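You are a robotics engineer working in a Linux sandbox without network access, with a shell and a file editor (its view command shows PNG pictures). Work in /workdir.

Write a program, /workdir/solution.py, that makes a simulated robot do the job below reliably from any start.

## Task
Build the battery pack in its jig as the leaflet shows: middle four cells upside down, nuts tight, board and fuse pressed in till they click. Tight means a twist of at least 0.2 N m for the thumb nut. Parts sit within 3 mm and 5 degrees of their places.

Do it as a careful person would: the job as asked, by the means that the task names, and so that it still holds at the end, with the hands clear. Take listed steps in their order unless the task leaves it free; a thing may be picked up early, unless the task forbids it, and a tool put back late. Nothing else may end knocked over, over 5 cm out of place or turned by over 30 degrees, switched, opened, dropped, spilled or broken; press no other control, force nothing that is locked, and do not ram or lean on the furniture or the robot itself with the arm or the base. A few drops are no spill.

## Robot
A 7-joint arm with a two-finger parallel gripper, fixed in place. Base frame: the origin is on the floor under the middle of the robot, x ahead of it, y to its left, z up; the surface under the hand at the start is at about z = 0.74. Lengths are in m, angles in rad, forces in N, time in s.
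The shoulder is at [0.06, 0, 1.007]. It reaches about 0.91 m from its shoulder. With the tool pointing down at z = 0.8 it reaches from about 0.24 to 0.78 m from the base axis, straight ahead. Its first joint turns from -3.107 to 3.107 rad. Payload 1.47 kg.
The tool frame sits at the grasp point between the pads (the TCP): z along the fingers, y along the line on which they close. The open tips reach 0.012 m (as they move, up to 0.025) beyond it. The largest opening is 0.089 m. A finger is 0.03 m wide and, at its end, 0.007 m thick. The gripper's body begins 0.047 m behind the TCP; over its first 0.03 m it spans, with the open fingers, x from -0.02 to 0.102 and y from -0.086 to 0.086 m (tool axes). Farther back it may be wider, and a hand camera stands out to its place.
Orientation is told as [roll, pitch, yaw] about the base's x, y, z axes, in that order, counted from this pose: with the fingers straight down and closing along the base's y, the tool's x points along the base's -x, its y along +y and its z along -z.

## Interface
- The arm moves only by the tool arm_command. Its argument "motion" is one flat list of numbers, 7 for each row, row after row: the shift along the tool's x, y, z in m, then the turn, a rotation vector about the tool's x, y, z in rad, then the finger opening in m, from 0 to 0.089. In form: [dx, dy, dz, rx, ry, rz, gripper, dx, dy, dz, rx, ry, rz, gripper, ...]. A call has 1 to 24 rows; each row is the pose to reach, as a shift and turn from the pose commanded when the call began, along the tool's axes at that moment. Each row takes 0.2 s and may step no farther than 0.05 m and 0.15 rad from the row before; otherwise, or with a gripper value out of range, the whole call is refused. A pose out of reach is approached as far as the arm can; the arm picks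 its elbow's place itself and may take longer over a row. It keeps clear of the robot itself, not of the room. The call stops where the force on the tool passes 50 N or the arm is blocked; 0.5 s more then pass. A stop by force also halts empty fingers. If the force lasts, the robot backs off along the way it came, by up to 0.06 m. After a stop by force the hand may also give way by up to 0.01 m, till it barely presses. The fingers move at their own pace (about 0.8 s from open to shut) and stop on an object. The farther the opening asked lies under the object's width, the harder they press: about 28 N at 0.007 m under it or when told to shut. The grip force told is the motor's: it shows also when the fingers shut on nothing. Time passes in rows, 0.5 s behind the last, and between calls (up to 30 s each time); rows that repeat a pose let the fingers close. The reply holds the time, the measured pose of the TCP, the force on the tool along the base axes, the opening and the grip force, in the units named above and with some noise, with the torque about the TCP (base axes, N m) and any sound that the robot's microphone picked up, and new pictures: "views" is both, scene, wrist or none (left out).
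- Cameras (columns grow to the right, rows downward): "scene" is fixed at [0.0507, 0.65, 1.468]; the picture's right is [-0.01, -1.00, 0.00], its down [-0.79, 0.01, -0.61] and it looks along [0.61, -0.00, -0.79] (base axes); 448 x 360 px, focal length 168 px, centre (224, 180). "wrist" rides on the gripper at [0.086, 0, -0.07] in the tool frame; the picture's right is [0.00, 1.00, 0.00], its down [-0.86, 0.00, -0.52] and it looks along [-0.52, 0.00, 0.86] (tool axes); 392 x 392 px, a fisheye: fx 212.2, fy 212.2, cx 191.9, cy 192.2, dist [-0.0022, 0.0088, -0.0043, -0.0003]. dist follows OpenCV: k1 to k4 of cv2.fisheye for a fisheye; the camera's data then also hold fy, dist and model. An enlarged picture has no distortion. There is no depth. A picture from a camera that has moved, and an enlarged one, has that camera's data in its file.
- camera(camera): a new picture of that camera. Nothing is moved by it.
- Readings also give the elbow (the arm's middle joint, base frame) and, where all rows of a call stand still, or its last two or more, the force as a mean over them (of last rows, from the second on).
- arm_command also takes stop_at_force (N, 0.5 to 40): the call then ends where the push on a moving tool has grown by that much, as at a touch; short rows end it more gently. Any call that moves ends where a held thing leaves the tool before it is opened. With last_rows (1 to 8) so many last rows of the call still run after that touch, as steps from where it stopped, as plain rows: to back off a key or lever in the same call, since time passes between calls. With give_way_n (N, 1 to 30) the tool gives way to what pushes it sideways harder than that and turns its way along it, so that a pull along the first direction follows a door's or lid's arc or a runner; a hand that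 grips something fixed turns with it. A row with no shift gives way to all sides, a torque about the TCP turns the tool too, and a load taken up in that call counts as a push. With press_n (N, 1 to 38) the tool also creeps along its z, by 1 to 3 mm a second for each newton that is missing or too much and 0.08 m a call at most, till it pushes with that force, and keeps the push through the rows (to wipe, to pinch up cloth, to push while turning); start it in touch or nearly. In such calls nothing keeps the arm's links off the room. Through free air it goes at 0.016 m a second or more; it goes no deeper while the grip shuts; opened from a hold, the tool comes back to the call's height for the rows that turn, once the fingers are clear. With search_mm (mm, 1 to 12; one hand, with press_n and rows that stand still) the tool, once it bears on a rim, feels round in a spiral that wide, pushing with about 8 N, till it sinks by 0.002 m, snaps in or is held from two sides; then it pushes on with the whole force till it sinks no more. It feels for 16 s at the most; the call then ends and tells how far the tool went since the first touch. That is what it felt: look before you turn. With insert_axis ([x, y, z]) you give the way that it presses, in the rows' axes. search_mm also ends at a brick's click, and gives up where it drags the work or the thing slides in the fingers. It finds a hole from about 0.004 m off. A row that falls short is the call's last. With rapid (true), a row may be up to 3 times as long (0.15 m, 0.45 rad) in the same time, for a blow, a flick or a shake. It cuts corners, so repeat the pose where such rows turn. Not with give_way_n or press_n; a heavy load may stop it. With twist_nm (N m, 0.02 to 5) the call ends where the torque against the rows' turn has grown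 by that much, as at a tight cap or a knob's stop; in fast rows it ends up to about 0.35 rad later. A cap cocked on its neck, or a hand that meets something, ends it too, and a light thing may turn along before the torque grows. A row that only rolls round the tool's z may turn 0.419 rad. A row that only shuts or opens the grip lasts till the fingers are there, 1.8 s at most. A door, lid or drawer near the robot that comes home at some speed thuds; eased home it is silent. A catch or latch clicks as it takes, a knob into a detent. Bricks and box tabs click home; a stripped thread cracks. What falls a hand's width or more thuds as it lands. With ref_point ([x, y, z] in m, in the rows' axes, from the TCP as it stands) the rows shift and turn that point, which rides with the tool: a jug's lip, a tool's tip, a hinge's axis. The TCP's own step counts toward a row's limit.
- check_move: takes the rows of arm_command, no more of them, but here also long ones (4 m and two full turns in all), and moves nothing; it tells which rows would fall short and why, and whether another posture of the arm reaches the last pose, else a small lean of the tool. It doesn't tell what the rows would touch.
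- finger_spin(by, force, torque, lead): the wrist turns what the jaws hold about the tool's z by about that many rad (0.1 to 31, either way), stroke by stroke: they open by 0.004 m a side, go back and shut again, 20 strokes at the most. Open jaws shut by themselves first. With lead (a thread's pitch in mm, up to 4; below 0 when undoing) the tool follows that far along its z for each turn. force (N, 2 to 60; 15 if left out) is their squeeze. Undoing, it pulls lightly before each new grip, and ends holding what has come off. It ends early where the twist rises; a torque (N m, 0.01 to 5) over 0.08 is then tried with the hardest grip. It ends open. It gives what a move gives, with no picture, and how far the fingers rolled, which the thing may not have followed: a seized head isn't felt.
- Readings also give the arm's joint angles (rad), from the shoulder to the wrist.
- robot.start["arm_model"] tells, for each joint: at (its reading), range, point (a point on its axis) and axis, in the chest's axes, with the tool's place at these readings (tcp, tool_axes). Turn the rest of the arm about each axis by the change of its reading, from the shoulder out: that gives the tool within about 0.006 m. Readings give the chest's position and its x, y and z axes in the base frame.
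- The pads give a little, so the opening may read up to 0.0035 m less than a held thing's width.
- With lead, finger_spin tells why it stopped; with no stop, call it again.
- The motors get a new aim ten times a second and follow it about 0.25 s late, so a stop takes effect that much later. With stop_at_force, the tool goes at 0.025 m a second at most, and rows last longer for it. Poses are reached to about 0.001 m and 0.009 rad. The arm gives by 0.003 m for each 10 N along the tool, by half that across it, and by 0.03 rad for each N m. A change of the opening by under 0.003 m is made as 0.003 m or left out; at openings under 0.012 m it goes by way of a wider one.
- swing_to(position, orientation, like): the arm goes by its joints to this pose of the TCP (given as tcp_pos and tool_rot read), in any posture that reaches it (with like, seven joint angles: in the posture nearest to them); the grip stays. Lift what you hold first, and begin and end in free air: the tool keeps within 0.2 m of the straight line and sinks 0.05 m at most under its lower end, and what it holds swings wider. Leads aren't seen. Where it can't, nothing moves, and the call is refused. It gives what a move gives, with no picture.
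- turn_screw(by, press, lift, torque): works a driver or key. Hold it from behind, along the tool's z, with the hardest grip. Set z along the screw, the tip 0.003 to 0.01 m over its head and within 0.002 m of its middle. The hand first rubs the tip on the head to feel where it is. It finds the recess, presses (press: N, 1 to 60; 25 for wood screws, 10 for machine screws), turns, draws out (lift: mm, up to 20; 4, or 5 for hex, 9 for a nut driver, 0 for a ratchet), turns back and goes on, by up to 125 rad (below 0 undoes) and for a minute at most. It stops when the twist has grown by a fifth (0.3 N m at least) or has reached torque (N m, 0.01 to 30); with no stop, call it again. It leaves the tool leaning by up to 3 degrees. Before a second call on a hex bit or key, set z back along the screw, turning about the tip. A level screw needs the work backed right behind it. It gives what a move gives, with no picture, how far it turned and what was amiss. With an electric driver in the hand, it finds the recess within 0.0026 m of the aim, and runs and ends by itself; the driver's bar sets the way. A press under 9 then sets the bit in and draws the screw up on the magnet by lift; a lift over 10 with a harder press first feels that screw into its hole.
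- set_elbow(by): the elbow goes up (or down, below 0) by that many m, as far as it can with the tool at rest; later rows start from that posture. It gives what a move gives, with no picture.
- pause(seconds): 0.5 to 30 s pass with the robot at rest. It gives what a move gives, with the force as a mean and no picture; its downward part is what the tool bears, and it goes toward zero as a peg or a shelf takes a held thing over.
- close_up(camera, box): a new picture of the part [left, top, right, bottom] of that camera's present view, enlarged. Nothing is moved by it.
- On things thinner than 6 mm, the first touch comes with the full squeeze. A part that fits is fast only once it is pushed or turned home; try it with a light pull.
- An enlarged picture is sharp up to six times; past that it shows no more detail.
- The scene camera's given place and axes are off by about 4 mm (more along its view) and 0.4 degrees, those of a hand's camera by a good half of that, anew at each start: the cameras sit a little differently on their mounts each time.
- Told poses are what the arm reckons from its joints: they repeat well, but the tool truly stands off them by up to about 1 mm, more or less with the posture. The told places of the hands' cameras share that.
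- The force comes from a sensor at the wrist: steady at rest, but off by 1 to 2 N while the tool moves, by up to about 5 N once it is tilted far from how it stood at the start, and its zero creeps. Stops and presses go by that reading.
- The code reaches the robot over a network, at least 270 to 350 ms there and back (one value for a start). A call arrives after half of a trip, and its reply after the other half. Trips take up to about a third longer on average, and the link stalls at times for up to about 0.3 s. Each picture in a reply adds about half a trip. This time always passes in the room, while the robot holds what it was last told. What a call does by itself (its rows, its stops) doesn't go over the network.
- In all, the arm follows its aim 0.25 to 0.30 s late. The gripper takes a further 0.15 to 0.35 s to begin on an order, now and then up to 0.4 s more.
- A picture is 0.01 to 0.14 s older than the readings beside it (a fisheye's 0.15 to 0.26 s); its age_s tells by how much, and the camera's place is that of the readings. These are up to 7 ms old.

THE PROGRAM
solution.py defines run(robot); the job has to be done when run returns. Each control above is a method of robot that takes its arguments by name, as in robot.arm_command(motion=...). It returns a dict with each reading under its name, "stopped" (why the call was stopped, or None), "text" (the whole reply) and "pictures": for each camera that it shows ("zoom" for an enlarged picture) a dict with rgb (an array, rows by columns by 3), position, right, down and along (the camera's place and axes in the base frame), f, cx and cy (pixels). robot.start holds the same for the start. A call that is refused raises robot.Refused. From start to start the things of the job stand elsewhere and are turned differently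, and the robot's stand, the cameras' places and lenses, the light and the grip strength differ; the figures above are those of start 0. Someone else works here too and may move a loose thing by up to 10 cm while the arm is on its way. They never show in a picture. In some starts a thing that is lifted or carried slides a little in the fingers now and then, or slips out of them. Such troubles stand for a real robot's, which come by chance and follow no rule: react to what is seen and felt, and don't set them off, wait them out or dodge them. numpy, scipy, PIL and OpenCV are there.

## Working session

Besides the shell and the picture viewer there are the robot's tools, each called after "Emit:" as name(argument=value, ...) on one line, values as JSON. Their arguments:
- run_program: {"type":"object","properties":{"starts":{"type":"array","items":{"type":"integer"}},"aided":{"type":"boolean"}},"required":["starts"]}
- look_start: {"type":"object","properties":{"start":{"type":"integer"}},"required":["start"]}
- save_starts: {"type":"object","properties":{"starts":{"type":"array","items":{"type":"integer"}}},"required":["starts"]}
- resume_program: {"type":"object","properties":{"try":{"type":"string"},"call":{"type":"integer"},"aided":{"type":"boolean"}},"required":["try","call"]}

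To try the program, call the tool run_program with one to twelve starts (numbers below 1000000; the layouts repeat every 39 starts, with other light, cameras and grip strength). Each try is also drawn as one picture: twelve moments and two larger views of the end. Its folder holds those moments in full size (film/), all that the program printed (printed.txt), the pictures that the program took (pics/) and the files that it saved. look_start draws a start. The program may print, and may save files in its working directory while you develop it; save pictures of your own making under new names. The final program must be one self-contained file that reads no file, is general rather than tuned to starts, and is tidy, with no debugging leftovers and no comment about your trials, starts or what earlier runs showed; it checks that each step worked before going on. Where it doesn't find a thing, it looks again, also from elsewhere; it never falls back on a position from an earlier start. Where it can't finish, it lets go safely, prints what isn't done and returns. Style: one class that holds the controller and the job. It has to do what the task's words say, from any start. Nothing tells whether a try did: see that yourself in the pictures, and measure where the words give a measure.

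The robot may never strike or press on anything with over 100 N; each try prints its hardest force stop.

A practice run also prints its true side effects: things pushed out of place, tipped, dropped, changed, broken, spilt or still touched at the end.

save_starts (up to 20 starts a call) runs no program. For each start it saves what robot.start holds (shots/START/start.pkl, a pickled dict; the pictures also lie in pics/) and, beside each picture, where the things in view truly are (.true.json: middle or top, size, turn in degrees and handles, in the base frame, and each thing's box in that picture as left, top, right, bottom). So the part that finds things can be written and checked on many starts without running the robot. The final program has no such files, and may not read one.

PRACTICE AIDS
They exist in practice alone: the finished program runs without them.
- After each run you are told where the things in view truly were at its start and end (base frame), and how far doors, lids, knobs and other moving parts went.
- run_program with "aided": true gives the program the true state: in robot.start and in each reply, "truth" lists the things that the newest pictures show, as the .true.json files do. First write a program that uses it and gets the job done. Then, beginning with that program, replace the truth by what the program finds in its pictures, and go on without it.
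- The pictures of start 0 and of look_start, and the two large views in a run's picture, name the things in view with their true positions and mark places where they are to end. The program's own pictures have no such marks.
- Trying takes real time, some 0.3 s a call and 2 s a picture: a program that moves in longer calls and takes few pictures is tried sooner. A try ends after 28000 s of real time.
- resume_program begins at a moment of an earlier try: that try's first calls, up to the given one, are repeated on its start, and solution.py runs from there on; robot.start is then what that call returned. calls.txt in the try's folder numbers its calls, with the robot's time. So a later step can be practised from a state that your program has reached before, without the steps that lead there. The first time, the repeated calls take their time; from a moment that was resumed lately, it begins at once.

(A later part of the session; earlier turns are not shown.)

```bash
cd /workdir; cat src/4_arm.py
```

```text
# ---------------------------------------------------------------- the job

CRUISE = TABLE + 0.135
HOVER = 0.06
ATTEMPTS = 5
SPARE = 0.013
MAP_STEP, MAP_REACH = 0.004, 1.1
FIXED = (LEAFLET, JIG, TRAY, REST)
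ON_SURFACE = [0.01, 0.01, 0.0002, 0.002, 0.002, 0.2]
ANYHOW = [0.005, 0.005, 0.005, 0.1, 0.1, 0.2]
IN_PLACE = [0.001, 0.001, 0.0004, 0.005, 0.005, 0.01]
GIVE = np.array([0.00015, 0.00015, 0.0003])
PROBES = [(0, 0), (1.4, 0), (-1.4, 0), (0, 1.4), (0, -1.4), (2.8, 0), (-2.8, 0), (2, 2), (-2, -2), (2, -2), (-2, 2)]
TIGHT = 0.35
SEEN = 0.25


class PackBuilder:
    """Drives the arm, keeps a map of the things on the table and builds the pack.

    A step that doesn't work out raises RuntimeError and is then tried again.
    """

    def __init__(self, robot):
        self.robot, self.arm = robot, arm_of(robot.start)
        self.things, self.shunned, self.avoided = [], [], []
        self.jig = self.held = self.grasp = None
        self.clicked, self.idle = False, np.zeros(3)
        self.mat = np.zeros((round(2 * MAP_REACH / MAP_STEP),) * 2, bool)
        self.note(robot.start)
        self.aim, self.opening = self.tool, OPEN
        self.lens = robot.start["pictures"]["wrist"]
        self.mount, self.mount_error = inv(self.tool) @ camera_pose(self.lens), np.eye(4)

    # ------------------------------------------------------------ moving

    def note(self, reply):
        self.tool = pose(*reply["tcp_pos"])
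        self.tool[:3, :3] = Rotation.from_euler("xyz", reply["tool_rot"]).as_matrix() @ FINGERS_DOWN
        self.joints, self.gap = np.array(reply["joint angles"]), reply["finger_gap"]
        self.force = np.array(reply["contact_force"])
        self.clicked |= any(sound in str(reply.get("heard")) for sound in ("snap", "click"))
        if self.held:
            self.held.pose = self.tool @ inv(self.grasp.tool)
        return reply

    def call(self, control, **arguments):
        """Runs one of the robot's controls that move, and notes its readings."""
        try:
            return self.note(getattr(self.robot, control)(**arguments))
        except self.robot.Refused as refusal:
            raise RuntimeError(f"{control} was refused: {refusal}") from None

    def follow(self, way, **options):
        """Goes through these poses, a row for each. Gives the reply; "stopped" tells of a stop."""
        for first in range(0, len(way), 24):
            rows = [[*untwist(inv(self.aim) @ T), self.opening] for T in way[first:first + 24]]
            reply = self.call("arm_command", motion=np.ravel(rows).tolist(), **options)
            self.aim = way[first + len(rows) - 1]
            if reply["stopped"] or norm(self.aim[:3, 3] - self.tool[:3, 3]) > 0.002:
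                self.aim = self.tool
            if reply["stopped"]:
                break
        if self.held and (self.gap < self.grasp.width - 0.005 or "left the tool" in (reply["stopped"] or "")):
            self.forget(self.held)
            name, self.held = self.held.part.name, None
            raise RuntimeError(f"the {name} slipped out of the fingers")
        return reply

    def line(self, start, goal, pace):
        step = untwist(inv(start) @ goal)
        count = int(np.ceil(max(norm(step[:3]) / pace, norm(step[3:]) / 0.12, 0.5)))
        return [start @ twist(step * k / count) for k in range(1, count + 1)]

    def move(self, goal, pace=0.03):
        """Goes straight to a pose through free air."""
        for _ in range(2):
            stopped = self.follow(self.line(self.aim, goal, pace))["stopped"]
            if stopped or norm(goal[:3, 3] - self.tool[:3, 3]) < 0.002:
                break
        if stopped or norm(goal[:3, 3] - self.tool[:3, 3]) > 0.005:
            self.shunned.append(goal)
            raise RuntimeError(f"the arm didn't get where it should: {stopped}")

    def feel(self, goal, force=6, pace=0.003):
        """Goes straight down to a pose, or till it touches something. Gives how far it stayed short."""
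        self.idle = self.force
        self.follow(self.line(self.aim, goal, pace), stop_at_force=force)
        return self.tool[2, 3] - goal[2, 3]

    def push(self, force, way=0.01):
        """Presses down with this force, or till the tool has sunk by way, and gives way to the sides."""
        floor = self.tool[2, 3] - way
        for _ in range(16):
            excess = self.force - self.idle - [0, 0, force]
            if (abs(excess[2]) < 2.5 and norm(excess[:2]) < 4.5) or self.tool[2, 3] < floor:
                break
            step = self.tool[:3, :3] @ (GIVE * (excess @ self.tool[:3, :3]))
            step[2] = np.clip(step[2], -0.003, 0.008)
            self.follow([pose(*step) @ self.aim])
        self.aim = self.tool

    def settle(self, goal, within=0.00035):
        """Comes at a pose anew till it is met closely, as the arm leaves out very small steps."""
        for attempt in range(7):
            error = np.r_[goal[:2, 3] - self.tool[:2, 3], 0]
            turn = untwist(goal @ inv(self.tool))[3:]
            if norm(error) < within * (1 + attempt / 8) and norm(turn) < 0.007:
                return
            offset = self.aim[:3, 3] - goal[:3, 3] if attempt else np.zeros(3)
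            aim = pose(*(offset + error * min(attempt, 1) / 3)) @ goal
            aside = pose(*(0.003 * np.sign(error)[:2]), 0.003) @ aim @ pose(yaw=0.02 * (-1) ** attempt)
            self.follow([aside, aside, aim, aim])

    def grip(self, opening):
        self.opening = float(np.clip(opening, 0, OPEN))
        self.follow([self.aim])

    def aloft(self, tool):
        """The pose over this one at which the hand and its load clear all but the leaflet."""
        tool = raised(tool, max(0.0, CRUISE - self.body(tool)[:, 2].min()))
        inward = np.r_[self.arm.points[0, :2] - tool[:2, 3], 0]
        for way in (0, 0.01, -0.01, 0.02, -0.02, 0.04, -0.04, 0.07, -0.07):
            shifted = pose(*inward / norm(inward) * way) @ tool
            if posture(self.arm, shifted) is not None:
                return shifted
        return tool

    def swing(self, goal, splits=3):
        """Goes to a pose by the joints, by way of further poses where the direct way isn't clear."""
        joints = posture(self.arm, goal)
        if joints is None:
            raise RuntimeError("a pose is out of reach")
        way = [forward(self.arm, angles)[0] for angles in np.linspace(self.joints, joints, 17)]
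        if self.is_clear(way[1:-1], 0.015):
            angles = Rotation.from_matrix(goal[:3, :3] @ FINGERS_DOWN).as_euler("xyz")
            try:
                reply = self.call("swing_to", position=goal[:3, 3].tolist(), orientation=angles.tolist(),
                                  like=joints.tolist())
            except RuntimeError:
                pass
            else:
                self.aim = self.tool if reply["stopped"] else goal
                if reply["stopped"]:
                    self.follow([self.aim])
                    raise RuntimeError(f"a swing was stopped: {reply['stopped']}")
                return
        if not splits:
            self.shunned.append(goal)
            raise RuntimeError("there is no clear way to a pose")
        middle, shoulder = way[8].copy(), self.arm.points[0, :2]
        out = (way[0][:2, 3] + goal[:2, 3]) / 2 - shoulder
        middle[:2, 3] = shoulder + out * np.clip(norm(out), 0.42, 0.52) / norm(out)
        middle[2, 3] = max(way[0][2, 3], goal[2, 3]) + 0.02
        self.swing(self.aloft(middle), splits - 1)
        self.swing(goal, splits - 1)

    def travel(self, goal):
        """Goes to a pose: straight where it is near and the way is clear, else up, across and down."""
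        near = apart(self.aim, goal) < 0.12 and angle_between(self.aim, goal) < 0.3
        if not (near and self.is_clear(self.line(self.aim, goal, 0.01), 0.006)):
            self.rise()
            self.swing(self.aloft(goal))
        if norm(untwist(inv(self.aim) @ goal)) > 1e-4:
            self.move(goal)

    def rise(self):
        over = self.aloft(self.aim)
        if over[2, 3] > self.aim[2, 3] + 0.005:
            self.move(over)

    # ------------------------------------------------------------ room for the hand

    def body(self, tool):
        """Points on the hand and on what it holds, with the tool at this pose."""
        points = list(hand_skin(round(self.gap, 3)))
        if self.held:
            points.append(apply(inv(self.grasp.tool), self.held.part.skin))
        return apply(tool, np.vstack(points))

    def room(self, points, own=None):
        """The least distance, up to 3 cm, of these points from the table and the things on the map."""
        least = min(0.03, points[:, 2].min() - TABLE)
        for thing in self.things:
            if thing is not own and thing is not self.held:
                ends = apply(thing.pose, thing.part.corners)
                near = points[((points > ends.min(0) - least) & (points < ends.max(0) + least)).all(1)]
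                if len(near):
                    near = apply(inv(thing.pose), near)
                    least = min(least, *[distance_to(solid, near).min() for solid in thing.part.solids])
        return least

    def is_clear(self, way, margin):
        return all(self.room(self.body(tool)) > margin for tool in way)

    def has_room(self, tool, width, spare, own=None):
        """Whether the hand, gripping this width and opened by spare, keeps clear of everything."""
        for gap in (width + spare, width):
            fingers, rest = (apply(tool, points) for points in hand_skin(round(gap, 3)))
            if self.room(fingers + [0, 0, 0.0015], own) < 0.002 or self.room(rest, own) < 0.007:
                return False
        return True

    def reaches(self, tool):
        """Whether the arm gets to this pose and to the one from which it comes down to it."""
        if any(apart(tool, bad) < 0.02 and angle_between(tool, bad) < 0.1 for bad in self.shunned):
            return False
        low = posture(self.arm, tool)
        high = None if low is None else posture(self.arm, raised(tool, HOVER))
        return high is not None and np.abs(high - low).max() < 0.8

    def equals(self, part, T):
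        """The poses that a part's symmetry makes the same as T."""
        return [T @ pose(yaw=yaw) for yaw in turns((part.symmetry or 24) if upright(T) else 1)]

    def ways_to_take(self, thing, grasps, shift=np.eye(4)):
        """The poses of a (shifted) thing, grasps and openings with which the hand can take it, best first."""
        for grasp in grasps:
            poses = [T for T in self.equals(thing.part, shift @ thing.pose) if self.reaches(T @ grasp.tool)]
            poses.sort(key=lambda T: angle_between(T @ grasp.tool, self.aim))
            for spare, T in product((SPARE + 0.005, SPARE, SPARE - 0.006), poses):
                if self.has_room(T @ grasp.tool, grasp.width, spare, thing):
                    yield T, grasp, min(spare, SPARE)

    def free_spots(self, size):
        """Places on the mat, in easy reach, with this much room around them; the roomiest first."""
        free = self.mat.astype(np.uint8)
        for thing in self.things:
            if thing is not self.held:
                corners = (apply(thing.pose, thing.part.corners)[:, 1::-1] + MAP_REACH) / MAP_STEP
                cv2.fillConvexPoly(free, cv2.convexHull(corners.astype(np.int32)), 0)
        for spot in self.avoided:
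            cv2.circle(free, [int(v) for v in (spot[::-1] + MAP_REACH) / MAP_STEP], 3, 0, -1)
        room = cv2.distanceTransform(free, cv2.DIST_L2, 5)[::5, ::5] * MAP_STEP
        spots, room = np.argwhere(room > size) * 5 * MAP_STEP - MAP_REACH, room[room > size]
        radius = norm(spots - self.arm.points[0, :2], axis=1)
        cost = 0.05 * norm(spots - self.jig.pose[:2, 3], axis=1) - np.minimum(room, 0.08)
        easy = (radius > 0.33) & (radius < 0.62)
        return spots[easy][cost[easy].argsort()][:60]
```

```bash
cd /workdir; cat src/5_see.py
```

```text
    # ------------------------------------------------------------ looking

    def view_of(self, picture):
        self.tool = camera_pose(picture) @ inv(self.mount)
        if self.held:
            self.held.pose = self.tool @ inv(self.grasp.tool)
        view = make_view(picture, camera_pose(picture) @ self.mount_error)
        view.blockers = [(None, self.tool, hand_solids(self.gap))]
        view.blockers += [(thing, thing.pose, thing.part.solids) for thing in self.things]
        return view

    def close_up(self, points):
        """An enlarged view of the place of these points."""
        pixels = project(make_view(self.lens, self.tool @ self.mount @ self.mount_error), points)
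        size = len(self.lens["rgb"])
        half = np.clip(np.ptp(pixels, axis=0).max() / 2 + 10, size / 12, size / 2 - 30)
        middle = np.clip((pixels.min(0) + pixels.max(0)) / 2, half, size - half)
        reply = self.robot.close_up(camera="wrist", box=[int(v) for v in (*middle - half, *middle + half)])
        return self.view_of(reply["pictures"]["zoom"])

    def viewpoint(self, target, heading, tilt, distance):
        """The tool's pose at which the camera looks at a point from this far."""
        tool = tool_pose(0, 0, 0, heading, tilt)
        return pose(*(target - apply(tool @ self.mount, [0, 0, distance]))) @ tool

    def covered(self, view):
        """The pixels that show the hand, its load or the fisheye's rim."""
        size = len(view.image)
        steps = np.arange(1.5, size, 4)
        pixels, eye = np.stack(np.meshgrid(steps, steps), -1), view.camera[:3, 3]
        far = apply(view.camera, 0.5 * rays(view, pixels))
        mask = norm(pixels - view.centre, axis=-1) > view.f[0]
        for thing, T, solids in view.blockers:
            if thing is None or thing is self.held:
                for solid in solids:
                    mask |= hides(solid, apply(inv(T), eye), apply(inv(T), far))
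        mask = cv2.resize(mask.astype(np.uint8), (size, size), interpolation=cv2.INTER_NEAREST)
        return cv2.dilate(mask, np.ones((7, 7), np.uint8)) > 0

    def look(self, picture=None):
        """Takes a picture and brings the map up to date with it."""
        view = self.view_of(picture or self.robot.camera(camera="wrist")["pictures"]["wrist"])
        view.plan = plan_of(view, self.covered(view))
        seen = np.argwhere(view.plan[::2, ::2] == MAT) * 2 * MM - PLAN_REACH + view.camera[:2, 3]
        self.mat[self.on_map(seen)] = True
        view.blockers = [entry for entry in view.blockers if not entry[0] or not self.is_loose(entry[0])]
        for part in SOUGHT:
            if part is not JIG or not self.jig:
                self.update(view, part)
                view.blockers += [(thing, thing.pose, part.solids) for thing in self.loose(part)]
        return view

    def on_map(self, places):
        return tuple(np.clip((places + MAP_REACH) / MAP_STEP, 0, len(self.mat) - 1).astype(int).T)

    def is_loose(self, thing):
        return not thing.in_pack and thing is not self.held

    def loose(self, part):
        return [thing for thing in self.things if thing.part is part and self.is_loose(thing)]

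    def add(self, part, T, score=1.0):
        self.things.append(SimpleNamespace(part=part, pose=T, score=score, doubts=0, in_pack=False))
        return self.things[-1]

    def forget(self, thing):
        self.things = [other for other in self.things if other is not thing]

    def update(self, view, part):
        """Moves, adds and drops the map's things of one kind by what a view shows."""
        found = []
        for score, T in candidates(view, part, TABLE + 0.018 * (part is LID), 0.45):
            T = self.grounded(view, part, T)
            anchors = apply(T, part.marks[0][0]) + [0, 0, 0.002]
            if (in_sight(view, anchors) & steep(view, anchors, 1.4)).mean() > 0.6 and not self.clashes(part, T):
                found.append((score, T))
        middle, size = part.corners.mean(0), np.ptp(part.corners, axis=0)[:2].max()
        for thing in self.loose(part):
            away = [norm(apply(T, middle) - apply(thing.pose, middle)) for _, T in found]
            if away and min(away) < max(0.012, 0.15 * size):
                score, T = found.pop(int(np.argmin(away)))
                if score > part.sure and (score > thing.score or min(away) > 0.0035):
                    thing.pose, thing.score = self.refined(view, thing, T), score
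            elif part not in FIXED and (self.in_plain_sight(view, thing) or self.clashes(part, thing.pose)):
                self.forget(thing)
                self.trace_('gone', thing)  #DBG
        for score, T in found:
            if score > part.sure:
                thing = self.add(part, T, score)
                thing.pose = self.refined(view, thing, T)
                self.trace_('new', thing)  #DBG
        for thing in sorted(self.loose(part), key=lambda thing: -thing.score)[1:] if part in FIXED else ():
            self.forget(thing)
        for lid in self.loose(LID) if part is LID else ():
            rest = (self.loose(REST) or [self.add(REST, lid.pose)])[0]
            rest.pose = lid.pose if apart(rest.pose, lid.pose) < 0.015 else rest.pose

    def clashes(self, part, T):
        """Whether a part at this pose would stand inside one of the big things that stay put."""
        if part in FIXED or part is LID:
            return False
        points = apply(T, part.skin)
        inside = [distance_to(solid, apply(inv(thing.pose), points)) < 0 for thing in self.things
                  if thing.part in FIXED and (thing.part, part) != (TRAY, CELL) for solid in thing.part.solids]
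        return np.any(inside, 0).mean() > 0.15

    def refined(self, view, thing, T):
        return fit([view], thing, T, ON_SURFACE, 0.005)[0] if len(thing.part.skin) > 100 else T

    def in_plain_sight(self, view, thing):
        points = apply(thing.pose, np.vstack([points for points, _ in thing.part.marks]))
        shown = on_plan(view, points[:, 0] + 1j * points[:, 1], points[:, 2]) > 0
        return (in_sight(view, points + [0, 0, 0.002], thing) & steep(view, points, 1.0) & shown).mean() > 0.95

    def grounded(self, view, part, T):
        """A pose on the table, moved along the line of sight onto what the thing lies on."""
        if part in FIXED or part is LID:
            return T
        eye, seen = view.camera[:3, 3], apply(T, part.marks[0][0]).mean(0)
        for carrier in [thing for kind in (LID, UPPER, TRAY, REST) if kind is not part for thing in self.loose(kind)]:
            middle, half, _ = carrier.part.solids[0]
            height = carrier.pose[2, 3] + middle[2] + half[2] - TABLE
            shift = (eye - seen) / (eye - seen)[2] * (0.004 if carrier.part is TRAY and part is CELL else height)
            if (np.abs(apply(inv(carrier.pose), seen + shift) - middle)[:2] < half[:2]).all():
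                return pose(*shift) @ T
        return T

    def measure(self, thing):
        """Measures a loose thing in a close-up. Tells whether it is what the map takes it for."""
        part, T = thing.part, thing.pose
        view, guesses = self.close_up(apply(T, part.corners)), [T]
        if part is SHORT_STRIP:
            guesses.append(T @ CROSSWISE)
        if part is LYING_CELL:
            guesses = [max((T, T @ UPSIDE_DOWN), key=lambda T: shows(view, apply(T, BAND), DARK))]
        if part is LID:
            way = view.camera[:3, 3] - T[:3, 3]
            guesses = [pose(*way / way[2] * (TABLE + height - T[2, 3])) @ T for height in (0.018, 0)]
        T, share = max((fit([view], thing, guess, ON_SURFACE, reach) for guess in guesses for reach in (0.003, 0.007)),
                       key=lambda result: result[1])
        if share < 0.7:
            tilted, more = fit([view], thing, T, ANYHOW)
            T, share = (tilted, more) if more > share + 0.15 else (T, share)
        self.debug('measure', view, thing, T, share)  #DBG
        if share > 0.5:
            thing.pose, thing.score = T, 2.0
        return share > 0.5

    def check_hold(self):
        """Looks at the held thing and corrects where it is taken to sit in the fingers."""
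        view = self.close_up(apply(self.held.pose, self.held.part.corners))
        pinch = self.tool @ pose(z=tip_of(self.gap) - 0.006)
        slacks = ([0.0005, 0.0003, 0.0005, 0.003, 0.006, 0.004], [0.003, 0.0005, 0.004, 0.03, 0.1, 0.01])
        T, share = fit([view], self.held, self.held.pose, slacks[0], 0.002, pinch)
        best = share + 0.15
        for slide, turn in product((0, 0.005), (0, 8, -8)) if share < 0.65 else ():
            guess = raised(pinch @ pitch(turn) @ inv(pinch) @ self.held.pose, -slide)
            slipped, more = fit([view], self.held, guess, slacks[1], 0.004, pinch)
            if more > best:
                T, share, best = slipped, more, more
        self.debug('hold', view, self.held, T, share, pinch)  #DBG
        self.held.pose, self.grasp = T, SimpleNamespace(tool=inv(T) @ self.tool, width=self.grasp.width)
        return share > 0.35

    def sits(self, thing, target):
        """Measures a thing in the pack in a close-up. Tells whether it is at its place."""
        view = self.close_up(apply(target, thing.part.corners))
        T, share = fit([view], thing, target, IN_PLACE, 0.002)
        if share < 0.55:
            askew, more = fit([view], thing, target, ANYHOW, 0.006)
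            T, share = (askew, more) if more > max(share + 0.2, 0.6) else (target, share)
        self.debug('sits', view, thing, T, share)  #DBG
        thing.pose, thing.score, middle = T, share, thing.part.corners.mean(0)
        if thing.part in (CELL, LYING_CELL):
            top = T if T[2, 2] > 0 else T @ UPSIDE_DOWN
            if (shows(view, apply(top, circle(6.8, 70, 16)), RED) > 0.25) != (T[2, 2] > 0):
                return False
        return share > SEEN and norm(apply(T - target, middle)) < 0.0027 and angle_between(T, target) < np.radians(4.5)

    def survey(self, wide=False):
        """Looks over the table from a fan of places; wide, also from others, near and far."""
        shoulder = self.arm.points[0, :2]
        out = self.jig.pose[:2, 3] - shoulder
        fan = [(turn, 0.52, 1.02, 20) for turn in (40, 20, 0, -20, -40)]
        if wide:
            fan = [(turn, radius, 0.98, tilt) for radius, tilt, turns_ in (
                (0.56, 20, range(-60, 61, 20)), (0.34, 0, range(70, -71, -28))) for turn in turns_]
        if wrap(self.joints[0] - np.arctan2(out[1], out[0])) < 0:
            fan.reverse()
        for turn, radius, height, tilt in fan:
            azimuth = np.arctan2(out[1], out[0]) + np.radians(turn)
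            tool = tool_pose(*shoulder + radius * np.array([np.cos(azimuth), np.sin(azimuth)]), height, azimuth, tilt)
            self.look_from(tool)

    def look_from(self, tool):
        if self.reaches(tool) and self.is_clear([tool], 0.025):
            with suppress(RuntimeError):
                self.travel(tool)
            self.look()

    def find_jig(self):
        """Looks for the jig, first where the mat shows, then farther and farther round."""
        self.look(self.lens)
        shoulder, searched = self.arm.points[0, :2], False
        for turn in (0, -20, 20, 0, -45, 45, -80, 80):
            known = [thing.pose[:2, 3] for thing in self.loose(JIG)] or np.argwhere(self.mat) * MAP_STEP - MAP_REACH
            out = (np.mean(known, 0) if len(known) else self.tool[:2, 3]) - shoulder
            azimuth = np.arctan2(out[1], out[0]) + np.radians(turn if searched or not self.loose(JIG) else 0)
            searched = bool(self.loose(JIG))
            self.look_from(tool_pose(*shoulder + 0.44 * np.array([np.cos(azimuth), np.sin(azimuth)]), 1.05, azimuth, 26))
            if self.loose(JIG) and self.loose(LEAFLET):
                return
        if not self.loose(JIG):
            raise RuntimeError("the jig isn't to be seen")

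    def calibrate(self):
        """Measures the jig from several sides, and with it how the camera sits on its mount."""
        jig = self.loose(JIG)[0]
        middle, views = apply(jig.pose, [0, 0, 0.03]), []
        out = middle[:2] - self.arm.points[0, :2]
        self.mount_error = np.eye(4)
        for turn, tilt in ((-2.7, 0), (-1.6, 0), (0, 30), (0, -12), (1.6, 0), (2.7, 0)):
            tool = self.viewpoint(middle, np.arctan2(out[1], out[0]) + turn, tilt, 0.25)
            if self.reaches(tool) and self.is_clear([tool], 0.02):
                self.travel(tool)
                views.append(self.close_up(apply(jig.pose, grid((-112, 112), (-28, 28), [26]))))
        T, error, share = fit_mount(views, jig)
        for view in views[2:3]: self.debug('jig', view, jig, T, share)  #DBG
        if len(views) < 3 or share < 0.4:
            raise RuntimeError("the jig couldn't be measured")
        self.things = [thing for thing in self.things if thing.part in FIXED and thing.part is not REST]
        self.jig, self.mount_error, jig.pose, jig.in_pack = jig, error, T, True
```

```bash
cd /workdir; cat src/6_job.py
```

```text
    # ------------------------------------------------------------ handling

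    def find(self, *parts):
        """The loose things of these kinds, the surest first; looks round if none is beyond doubt."""
        for search in range(3):
            known = sorted((thing for part in parts for thing in self.loose(part)),
                           key=lambda thing: (thing.doubts, -thing.score))
            if known and known[0].doubts <= search + 1:
                return [thing for thing in known if thing.doubts == known[0].doubts]
            if search < 2:
                self.grip(OPEN)
                self.survey(wide=search > 0)
        raise RuntimeError(f"no {parts[0].name} is to be seen")

    def confirm(self, thing):
        """Makes sure from where the hand is that a thing lies where the map has it, and measures it."""
        self.look()
        if not any(other is thing for other in self.things):
            raise RuntimeError(f"the {thing.part.name} isn't where it was")
        if not self.measure(thing):
            thing.doubts += 1
            raise RuntimeError(f"the {thing.part.name} doesn't look like one from near by")

    def inspect(self, thing):
        """Goes to look at a thing from above."""
        middle = apply(thing.pose, thing.part.corners.mean(0))
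        tools = [self.viewpoint(middle, heading_of(self.aim) + turn, tilt, 0.22)
                 for tilt in (15, 0, 30, 45, 60) for turn in sorted(wrap(turns(12)), key=abs)]
        tool = next((tool for tool in tools if self.reaches(tool) and self.is_clear([tool], 0.015)), None)
        if tool is None:
            raise RuntimeError(f"the {thing.part.name} can't be looked at")
        self.opening = max(self.opening, 0.05)
        self.travel(tool)
        self.confirm(thing)

    def take(self, thing, grasps):
        """Picks a thing up. Tells whether there was room for one of these grasps."""
        for looks in range(5):
            way = next(self.ways_to_take(thing, grasps), None)
            if way is None:
                return False
            tool = way[0] @ way[1].tool
            if looks and apart(self.aim, tool) < 0.015 and angle_between(self.aim, tool) < 0.3:
                self.seize(thing, *way)
                self.rise()
                return True
            self.opening = max(self.opening, 0.05)
            self.travel(raised(tool, HOVER))
            self.confirm(thing)
        raise RuntimeError(f"the {thing.part.name} doesn't stay put")

    def seize(self, thing, T, grasp, spare):
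        """Comes down on a thing at the pose T from just over it, grips it and lifts it a little."""
        tool, self.opening = T @ grasp.tool, grasp.width + spare
        over = raised(tool, HOVER)
        self.follow(self.line(self.aim, over, 0.03) + self.line(over, raised(tool, 0.03), 0.008))
        if self.feel(tool) > 0.002:
            self.shunned.append(tool)
            self.move(raised(self.aim, HOVER))
            raise RuntimeError(f"the fingers met something on their way down to the {thing.part.name}")
        self.grip(grasp.width - 0.008)
        if not -0.0045 < self.gap - grasp.width < 0.003:
            self.grip(grasp.width + spare)
            self.move(raised(self.aim, HOVER))
            raise RuntimeError(f"the fingers didn't close on the {thing.part.name}")
        centred = grasp.tool @ twist(-untwist(inv(self.tool) @ tool) * [1, 0, 1, 0, 1, 0])
        self.held, self.grasp = thing, SimpleNamespace(tool=centred, width=grasp.width)
        thing.in_pack = False
        self.move(raised(self.aim, 0.025), 0.008)

    def let_go(self, spare=0.01):
        """Opens the fingers a little and draws them up off the thing."""
        thing, self.held = self.held, None
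        self.grip(self.grasp.width + spare)
        self.move(raised(self.aim, 0.02), 0.01)
        return thing

    def set_down(self, part, then=()):
        """Sets the held thing on a free spot of the mat as this part, so that a grasp of then fits it."""
        for _ in range(4):
            T = next(self.places_for(part, then), None)
            if T is None:
                break
            self.travel(raised(T @ self.grasp.tool, HOVER))
            self.look()
            self.check_hold()
            tool = T @ self.grasp.tool
            if self.has_room(raised(tool, 0.002), self.grasp.width, 0.01) and self.has_berth(self.held, T, 0.009):
                self.move(raised(tool, 0.03))
                if self.feel(raised(tool, -0.003), 3, 0.002) < 0.008:
                    thing = self.let_go()
                    thing.part, thing.pose, thing.doubts = part, T, 0
                    return thing
                self.move(raised(tool, HOVER))
            self.avoided.append(T[:2, 3])
        raise RuntimeError(f"there is no free spot for the {part.name}")

    def has_berth(self, thing, T, margin):
        """Whether a thing at this pose on the mat keeps this far from the others."""
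        return self.room(apply(raised(T, margin + MM), thing.part.skin), thing) > margin

    def places_for(self, part, then):
        corners = apply(part.rest, part.corners)
        for margin in (0.012, 0.002):
            for spot in self.free_spots(np.abs(corners[:, :2]).max(0).min() + 2 * margin):
                poses = [pose(*spot, TABLE, yaw) @ part.rest for yaw in turns(12)]
                for T in sorted(poses, key=lambda T: angle_between(T @ self.grasp.tool, self.aim)):
                    grasps = [(raised(T, 0.002), self.grasp)] + [(T, grasp) for grasp in then[:1]]
                    if self.is_mat(apply(T, part.skin)) and self.has_berth(self.held, T, 0.01 + margin) and all(
                            self.has_room(at @ grasp.tool, grasp.width, SPARE + margin) and self.reaches(at @ grasp.tool)
                            for at, grasp in grasps):
                        yield T

    def is_mat(self, points):
        return self.mat[self.on_map(points[:, :2])].mean() > 0.9

    def ways_to_drag(self, thing):
        """Poses of the fingertips on a thing, and shifts after which the hand can take it."""
        points = apply(thing.pose, thing.part.skin)
        top = points[points[:, 2] > points[:, 2].max() - 0.002].mean(0)
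        out = top[:2] - self.arm.points[0, :2]
        out = np.arctan2(out[1], out[0])
        tools = [fingertips_at(top, out + turn, tilt) for tilt in (0, 25, 50) for turn in (0, 0.5, -0.5, 1.5, -1.5)]
        tools = [tool for tool in tools if self.reaches(tool)]
        for length, turn in product((0.04, 0.08, 0.13), sorted(wrap(turns(16)), key=abs)):
            step = -length * np.array([np.cos(out + turn), np.sin(out + turn)])
            shifts = [pose(*step * share) for share in np.linspace(0, 1, 7)]
            if (all(self.has_berth(thing, shift @ thing.pose, 0.002) for shift in shifts[2:])
                    and self.is_mat(apply(shifts[-1], points))
                    and any(self.ways_to_take(thing, thing.part.grasps + thing.part.rough, shifts[-1]))):
                for tool in tools:
                    if all(self.has_room(shift @ tool, 0, 0.002, thing) for shift in shifts):
                        yield tool, shifts[-1]

    def drag(self, thing):
        """Draws a thing over the mat with the shut fingertips, to where the hand can take it."""
        way = None if thing.part in (CELL, LYING_CELL) else next(self.ways_to_drag(thing), None)
        if way is None:
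            raise RuntimeError(f"there is no room to take the {thing.part.name}")
        tool, shift = way
        self.grip(0)
        self.travel(raised(tool, 0.015))
        self.feel(raised(tool, -0.003), 3, 0.002)
        self.follow([self.aim] * 3 + self.line(self.aim, shift @ self.aim, 0.006), press_n=4,
                    insert_axis=(-self.aim[2, :3]).tolist())
        self.move(raised(self.aim, 0.03))
        thing.pose = shift @ thing.pose
        self.inspect(thing)

    def put_aside(self, thing, then=()):
        """Moves a thing, with any grasp, to a free spot where a grasp of then fits it."""
        for tries in range(4):
            if self.take(thing, thing.part.rough + thing.part.grasps):
                return self.set_down(thing.part, then)
            (self.drag if tries else self.inspect)(thing)
        raise RuntimeError(f"there is no room to take the {thing.part.name}")

    def riders(self, carrier):
        """The loose things that lie on this one."""
        middle, half, _ = carrier.part.solids[0]
        return [thing for thing in self.things if self.is_loose(thing) and thing.part not in (*FIXED, carrier.part)
                and thing.pose[2, 3] > carrier.pose[2, 3] + 0.003
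                and (np.abs(apply(inv(carrier.pose), thing.pose[:3, 3]) - middle)[:2] < half[:2] + 0.005).all()]

    def fetch(self, thing, grasps):
        """Takes a thing with one of these grasps; where none fits, it first moves it to a free spot."""
        if thing.part in (UPPER, LID):
            self.inspect(thing)
            for rider in self.riders(thing):
                self.put_aside(rider, rider.part.grasps)
        if not self.take(thing, grasps):
            self.put_aside(thing, grasps)
            if not self.take(thing, grasps):
                raise RuntimeError(f"there is no room to take the {thing.part.name}")

    # ------------------------------------------------------------ putting parts into the pack

    def placed(self, part, near=None):
        """The thing of this kind that is in the pack (near a pose), if there is one."""
        return next((thing for thing in self.things if thing.part is part and thing.in_pack
                     and (near is None or apart(thing.pose, near) < 0.01)), None)

    def seat(self, x, y, z, base=None):
        """A pose over the jig (mm), in line with a part that is in the pack, if one is given."""
        T = self.placed(base).pose if base else self.jig.pose
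        return pose(*T[:2, 3], self.jig.pose[2, 3], yaw_of(T)) @ pose(x * MM, y * MM, z * MM)

    def way_in(self, target):
        """The pose of the held part in the pack, and how far over it the fingers have to let go."""
        ways = []
        for T in self.equals(self.held.part, target):
            tool = T @ self.grasp.tool
            if self.reaches(tool):
                drop = next((drop for drop in np.arange(0, 0.02, MM)
                             if self.has_room(raised(tool, drop), self.grasp.width, 0.006)), None)
                if drop is not None:
                    ways.append((drop + 0.001 * abs(posture(self.arm, tool)[6]), len(ways), T, drop))
        if not ways:
            raise RuntimeError(f"there is no way to put the {self.held.part.name} in")
        return min(ways)[2:]

    def insert(self, target, depth, within=0.00035):
        """Lowers the held part to a pose, where it could be stopped at depth over it by a rim.

        Where it is stopped, it is tried a little to each side. Gives the pose that the part then has.
        """
        name, (target, drop) = self.held.part.name, self.way_in(target)
        for looks in range(3):
            hover = raised(target @ self.grasp.tool, depth + 0.008)
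            if looks and norm(hover[:3, 3] - self.aim[:3, 3]) < 0.003 and angle_between(hover, self.aim) < 0.03:
                break
            self.travel(hover)
            if not self.check_hold():
                raise RuntimeError(f"the {name} doesn't sit in the fingers as it should")
        goal, slack = raised(target @ self.grasp.tool, drop), min(0.003, max(depth / 2, 0.002))
        self.settle(raised(goal, depth + 0.008 - drop), within)
        goal = raised(self.aim, goal[2, 3] - self.aim[2, 3])
        for x, y in PROBES:
            tried = pose(*self.jig.pose[:3, :3] @ [x * MM, y * MM, 0]) @ goal
            if x or y:
                over = raised(tried, self.tool[2, 3] - goal[2, 3] + 0.005)
                self.follow([raised(self.aim, 0.005), over])
            short = self.feel(tried, 5, 0.003 if depth > 0.01 else 0.0015)
            if short > slack:
                self.push(8, short - slack / 2)
                self.push(0)
            print('   insert', name, 'drop', drop, 'probe', x, y, 'short', round(short, 4), round(self.tool[2, 3] - goal[2, 3], 4))  #DBG
            if self.tool[2, 3] - goal[2, 3] < slack:
                return target
        self.move(raised(goal, depth + 0.01), 0.008)
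        raise RuntimeError(f"the {name} doesn't go in")

    def leave(self, target):
        """Lets go of a part in the pack. Tells whether it then sits at its place."""
        thing = self.let_go(0.006)
        thing.pose, thing.in_pack = target, True
        self.opening = max(self.opening, 0.05)
        self.move(raised(self.aim, 0.04))
        return self.sits(thing, target)

    def put_in(self, target, depth, within=0.00035):
        """Puts the held part at its place; where it comes to lie askew, it takes it and tries again."""
        thing = self.held
        for _ in range(3):
            if self.leave(self.insert(target, depth, within)):
                return
            way = next(self.ways_to_take(thing, thing.part.grasps), None)
            if way is None:
                break
            self.travel(raised(way[0] @ way[1].tool, HOVER))
            self.seize(thing, *way)
            self.rise()
        raise RuntimeError(f"the {thing.part.name} doesn't sit at its place")

    def press_home(self):
        """Pushes harder and harder till a click is heard, and once more; then takes the load off."""
        for force in (12, 23, 34, 45):
            home = self.clicked
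            self.push(force)
            print('   push', force, self.tool[:3, 3], self.force, self.clicked)  #DBG
            if home:
                break
        self.push(0)

    # ------------------------------------------------------------ the steps

    def get_ready(self):
        self.find_jig()
        self.calibrate()
        self.survey()

    def next_cell(self, grasps):
        """A cell to go on with: one that lies, else one that stands outside the tray, else any."""
        cells = self.find(CELL, LYING_CELL)
        cells.sort(key=lambda cell: (cell.part is CELL, cell.pose[2, 3] > TABLE + 0.002, apart(cell.pose, self.jig.pose)))
        return next((cell for cell in cells if cell.part is LYING_CELL or any(self.ways_to_take(cell, grasps))), cells[0])

    def set_cell(self, x, y):
        """Sets a cell in. One that goes upside down is first laid down and then taken by its other end."""
        turned = abs(x) < 25
        cell = self.next_cell(PLUS_END if turned else CELL.grasps)
        if cell.part is CELL and turned:
            self.fetch(cell, PLUS_END)
            self.set_down(LYING_CELL, MINUS_END)
        if cell.part is LYING_CELL:
            self.fetch(cell, MINUS_END if turned else PLUS_END)
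        else:
            self.fetch(cell, CELL.grasps)
        self.put_in(self.seat(x, y, 6) @ (UPSIDE_DOWN if turned else np.eye(4)), 0.07, 0.001)

    def set_part(self, part, x, z, depth, base=None):
        self.fetch(self.find(part)[0], part.grasps)
        self.put_in(self.seat(x, 0, z, base), depth)

    def set_nut(self, x):
        """Starts a nut on its stud, if there is none yet, and runs it down till it is tight."""
        seat = self.seat(x, 0, 83)
        nut = self.placed(NUT, seat)
        if nut:
            way = next(self.ways_to_take(nut, NUT.grasps), None)
            if way is None:
                raise RuntimeError("there is no room for the fingers round a nut")
            self.opening = way[1].width + way[2]
            self.travel(raised(way[0] @ way[1].tool, 0.02))
            self.feel(way[0] @ way[1].tool)
        else:
            self.fetch(self.find(NUT)[0], NUT.grasps)
            self.insert(raised(seat, 0.0065), 0.0035)
            if self.tool[2, 2] > -np.cos(0.04):
                raise RuntimeError("the nut has tilted in the fingers")
            self.follow([self.aim @ pose(yaw=0.3 * k) for k in range(1, 8)], press_n=5, twist_nm=0.15)
            nut, self.held = self.held, None
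            nut.in_pack = True
        tight = self.tighten(nut, seat)
        self.opening = 0.05
        self.move(raised(self.aim, HOVER), 0.015)
        if not (tight and self.sits(nut, seat)):
            raise RuntimeError("a nut isn't tight on the lid")

    def tighten(self, nut, seat):
        """Turns the nut between the fingers till it is tight. Tells whether it came tight."""
        axis, home = self.tool[:2, 3], (seat @ NUT.grasps[0].tool)[2, 3]
        for _ in range(6):
            reply = self.call("finger_spin", by=31, lead=1.0, torque=TIGHT)
            self.aim, self.opening = self.tool, self.gap
            nut.pose = raised(seat, max(0, self.tool[2, 3] - home))
            if self.gap < 0.028:
                self.forget(nut)
                break
            if "rose to the torque" in (reply["stopped"] or ""):
                return True
            if self.tool[2, 3] < home - 0.002:
                break
            self.settle(tool_pose(*axis, self.tool[2, 3], heading_of(self.tool)), 0.0006)
        return False

    def click_in(self, part, seat, depth, travel):
        """Puts a part in till travel is left, and presses it home: in the grip, else with the fingertips."""
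        thing = self.placed(part)
        if not thing:
            thing = self.find(part)[0]
            self.fetch(thing, part.grasps)
            self.clicked = False
            seat = raised(self.insert(raised(seat, travel), depth - travel), -travel)
            self.press_home()
            self.leave(seat)
            if thing.score < SEEN and not self.clicked:
                self.forget(thing)
                raise RuntimeError(f"the {part.name} didn't stay in the pack")
        if not self.clicked:
            top = apply(thing.pose, max((middle + [0, 0, half[2]] for middle, half, _ in part.solids), key=lambda p: p[2]))
            tools = [fingertips_at(top, yaw_of(seat) + turn) for turn in turns(4)]
            tool = next((tool for tool in tools if self.reaches(tool)), tools[0])
            self.grip(0)
            self.travel(raised(tool, 0.015))
            self.feel(raised(tool, -0.005), 4, 0.002)
            self.press_home()
            self.move(raised(self.aim, 0.03))
            self.grip(0.05)
            self.move(raised(self.aim, 0.03))
        seat = min(self.equals(part, seat), key=lambda T: angle_between(T, thing.pose))
        if not (self.clicked and self.sits(thing, seat)):
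            raise RuntimeError(f"the {part.name} hasn't clicked home")

    def set_board(self):
        seat = self.seat(12.5, 0, 83.3)
        seat[:2, 3] = (self.placed(LONG_STRIP).pose[:2, 3] + self.placed(SHORT_STRIP).pose[:2, 3]) / 2
        self.click_in(BOARD, seat, 0.013, 0.004)

    def set_fuse(self):
        self.click_in(FUSE, self.seat(16, 0, 91.6, BOARD), 0.0065, 0.002)

    def steps(self):
        return [("finding the jig and the parts", self.get_ready),
                *[(f"cell {k + 1}", self.set_cell, x, y) for k, (x, y) in enumerate(POCKETS)],
                ("upper cell holder", self.set_part, UPPER, 0, 64, 0.030),
                ("long strip", self.set_part, LONG_STRIP, -25.4, 76, 0.003, UPPER),
                ("short strip", self.set_part, SHORT_STRIP, 50.4, 76, 0.003, UPPER),
                ("lid", self.set_part, LID, 0, 78, 0.019),
                ("first nut", self.set_nut, STUDS[0]),
                ("second nut", self.set_nut, STUDS[1]),
                ("tightening the first nut again", self.set_nut, STUDS[0]),
                ("circuit board", self.set_board),
                ("fuse", self.set_fuse)]

    def recover(self):
        """Frees the hand after a step went wrong, and looks at what is there."""
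        if not self.held and self.opening < self.gap - 0.002:
            self.grip(self.gap + 0.008)
        self.rise()
        if self.held:
            self.check_hold()
            self.set_down(self.held.part)
            self.rise()
        self.grip(OPEN)
        self.look()

    def give_up(self):
        """Lets go safely: on a free spot, or else on whatever lies below."""
        with suppress(RuntimeError):
            self.recover()
        with suppress(RuntimeError):
            if self.held:
                self.feel(raised(self.aim, TABLE - self.body(self.aim)[:, 2].min()), 3)
                self.let_go()

    def build(self, steps):
        """Does the steps in their order. Gives the names of those that aren't done."""
        for done, (name, step, *arguments) in enumerate(steps):
            for attempt in range(ATTEMPTS):
                try:
                    if attempt:
                        self.recover()
                    step(*arguments)
                    break
                except RuntimeError as trouble:
                    print(f"{name}: {trouble}")
            else:
                self.give_up()
                return [name for name, *_ in steps[done:]]
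        return []

    def work(self):
        undone = self.build(self.steps())
        with suppress(RuntimeError):
            self.rise()
        print("Not done: " + ", ".join(undone) if undone else "The pack is built.")


def run(robot):
    PackBuilder(robot).work()
```

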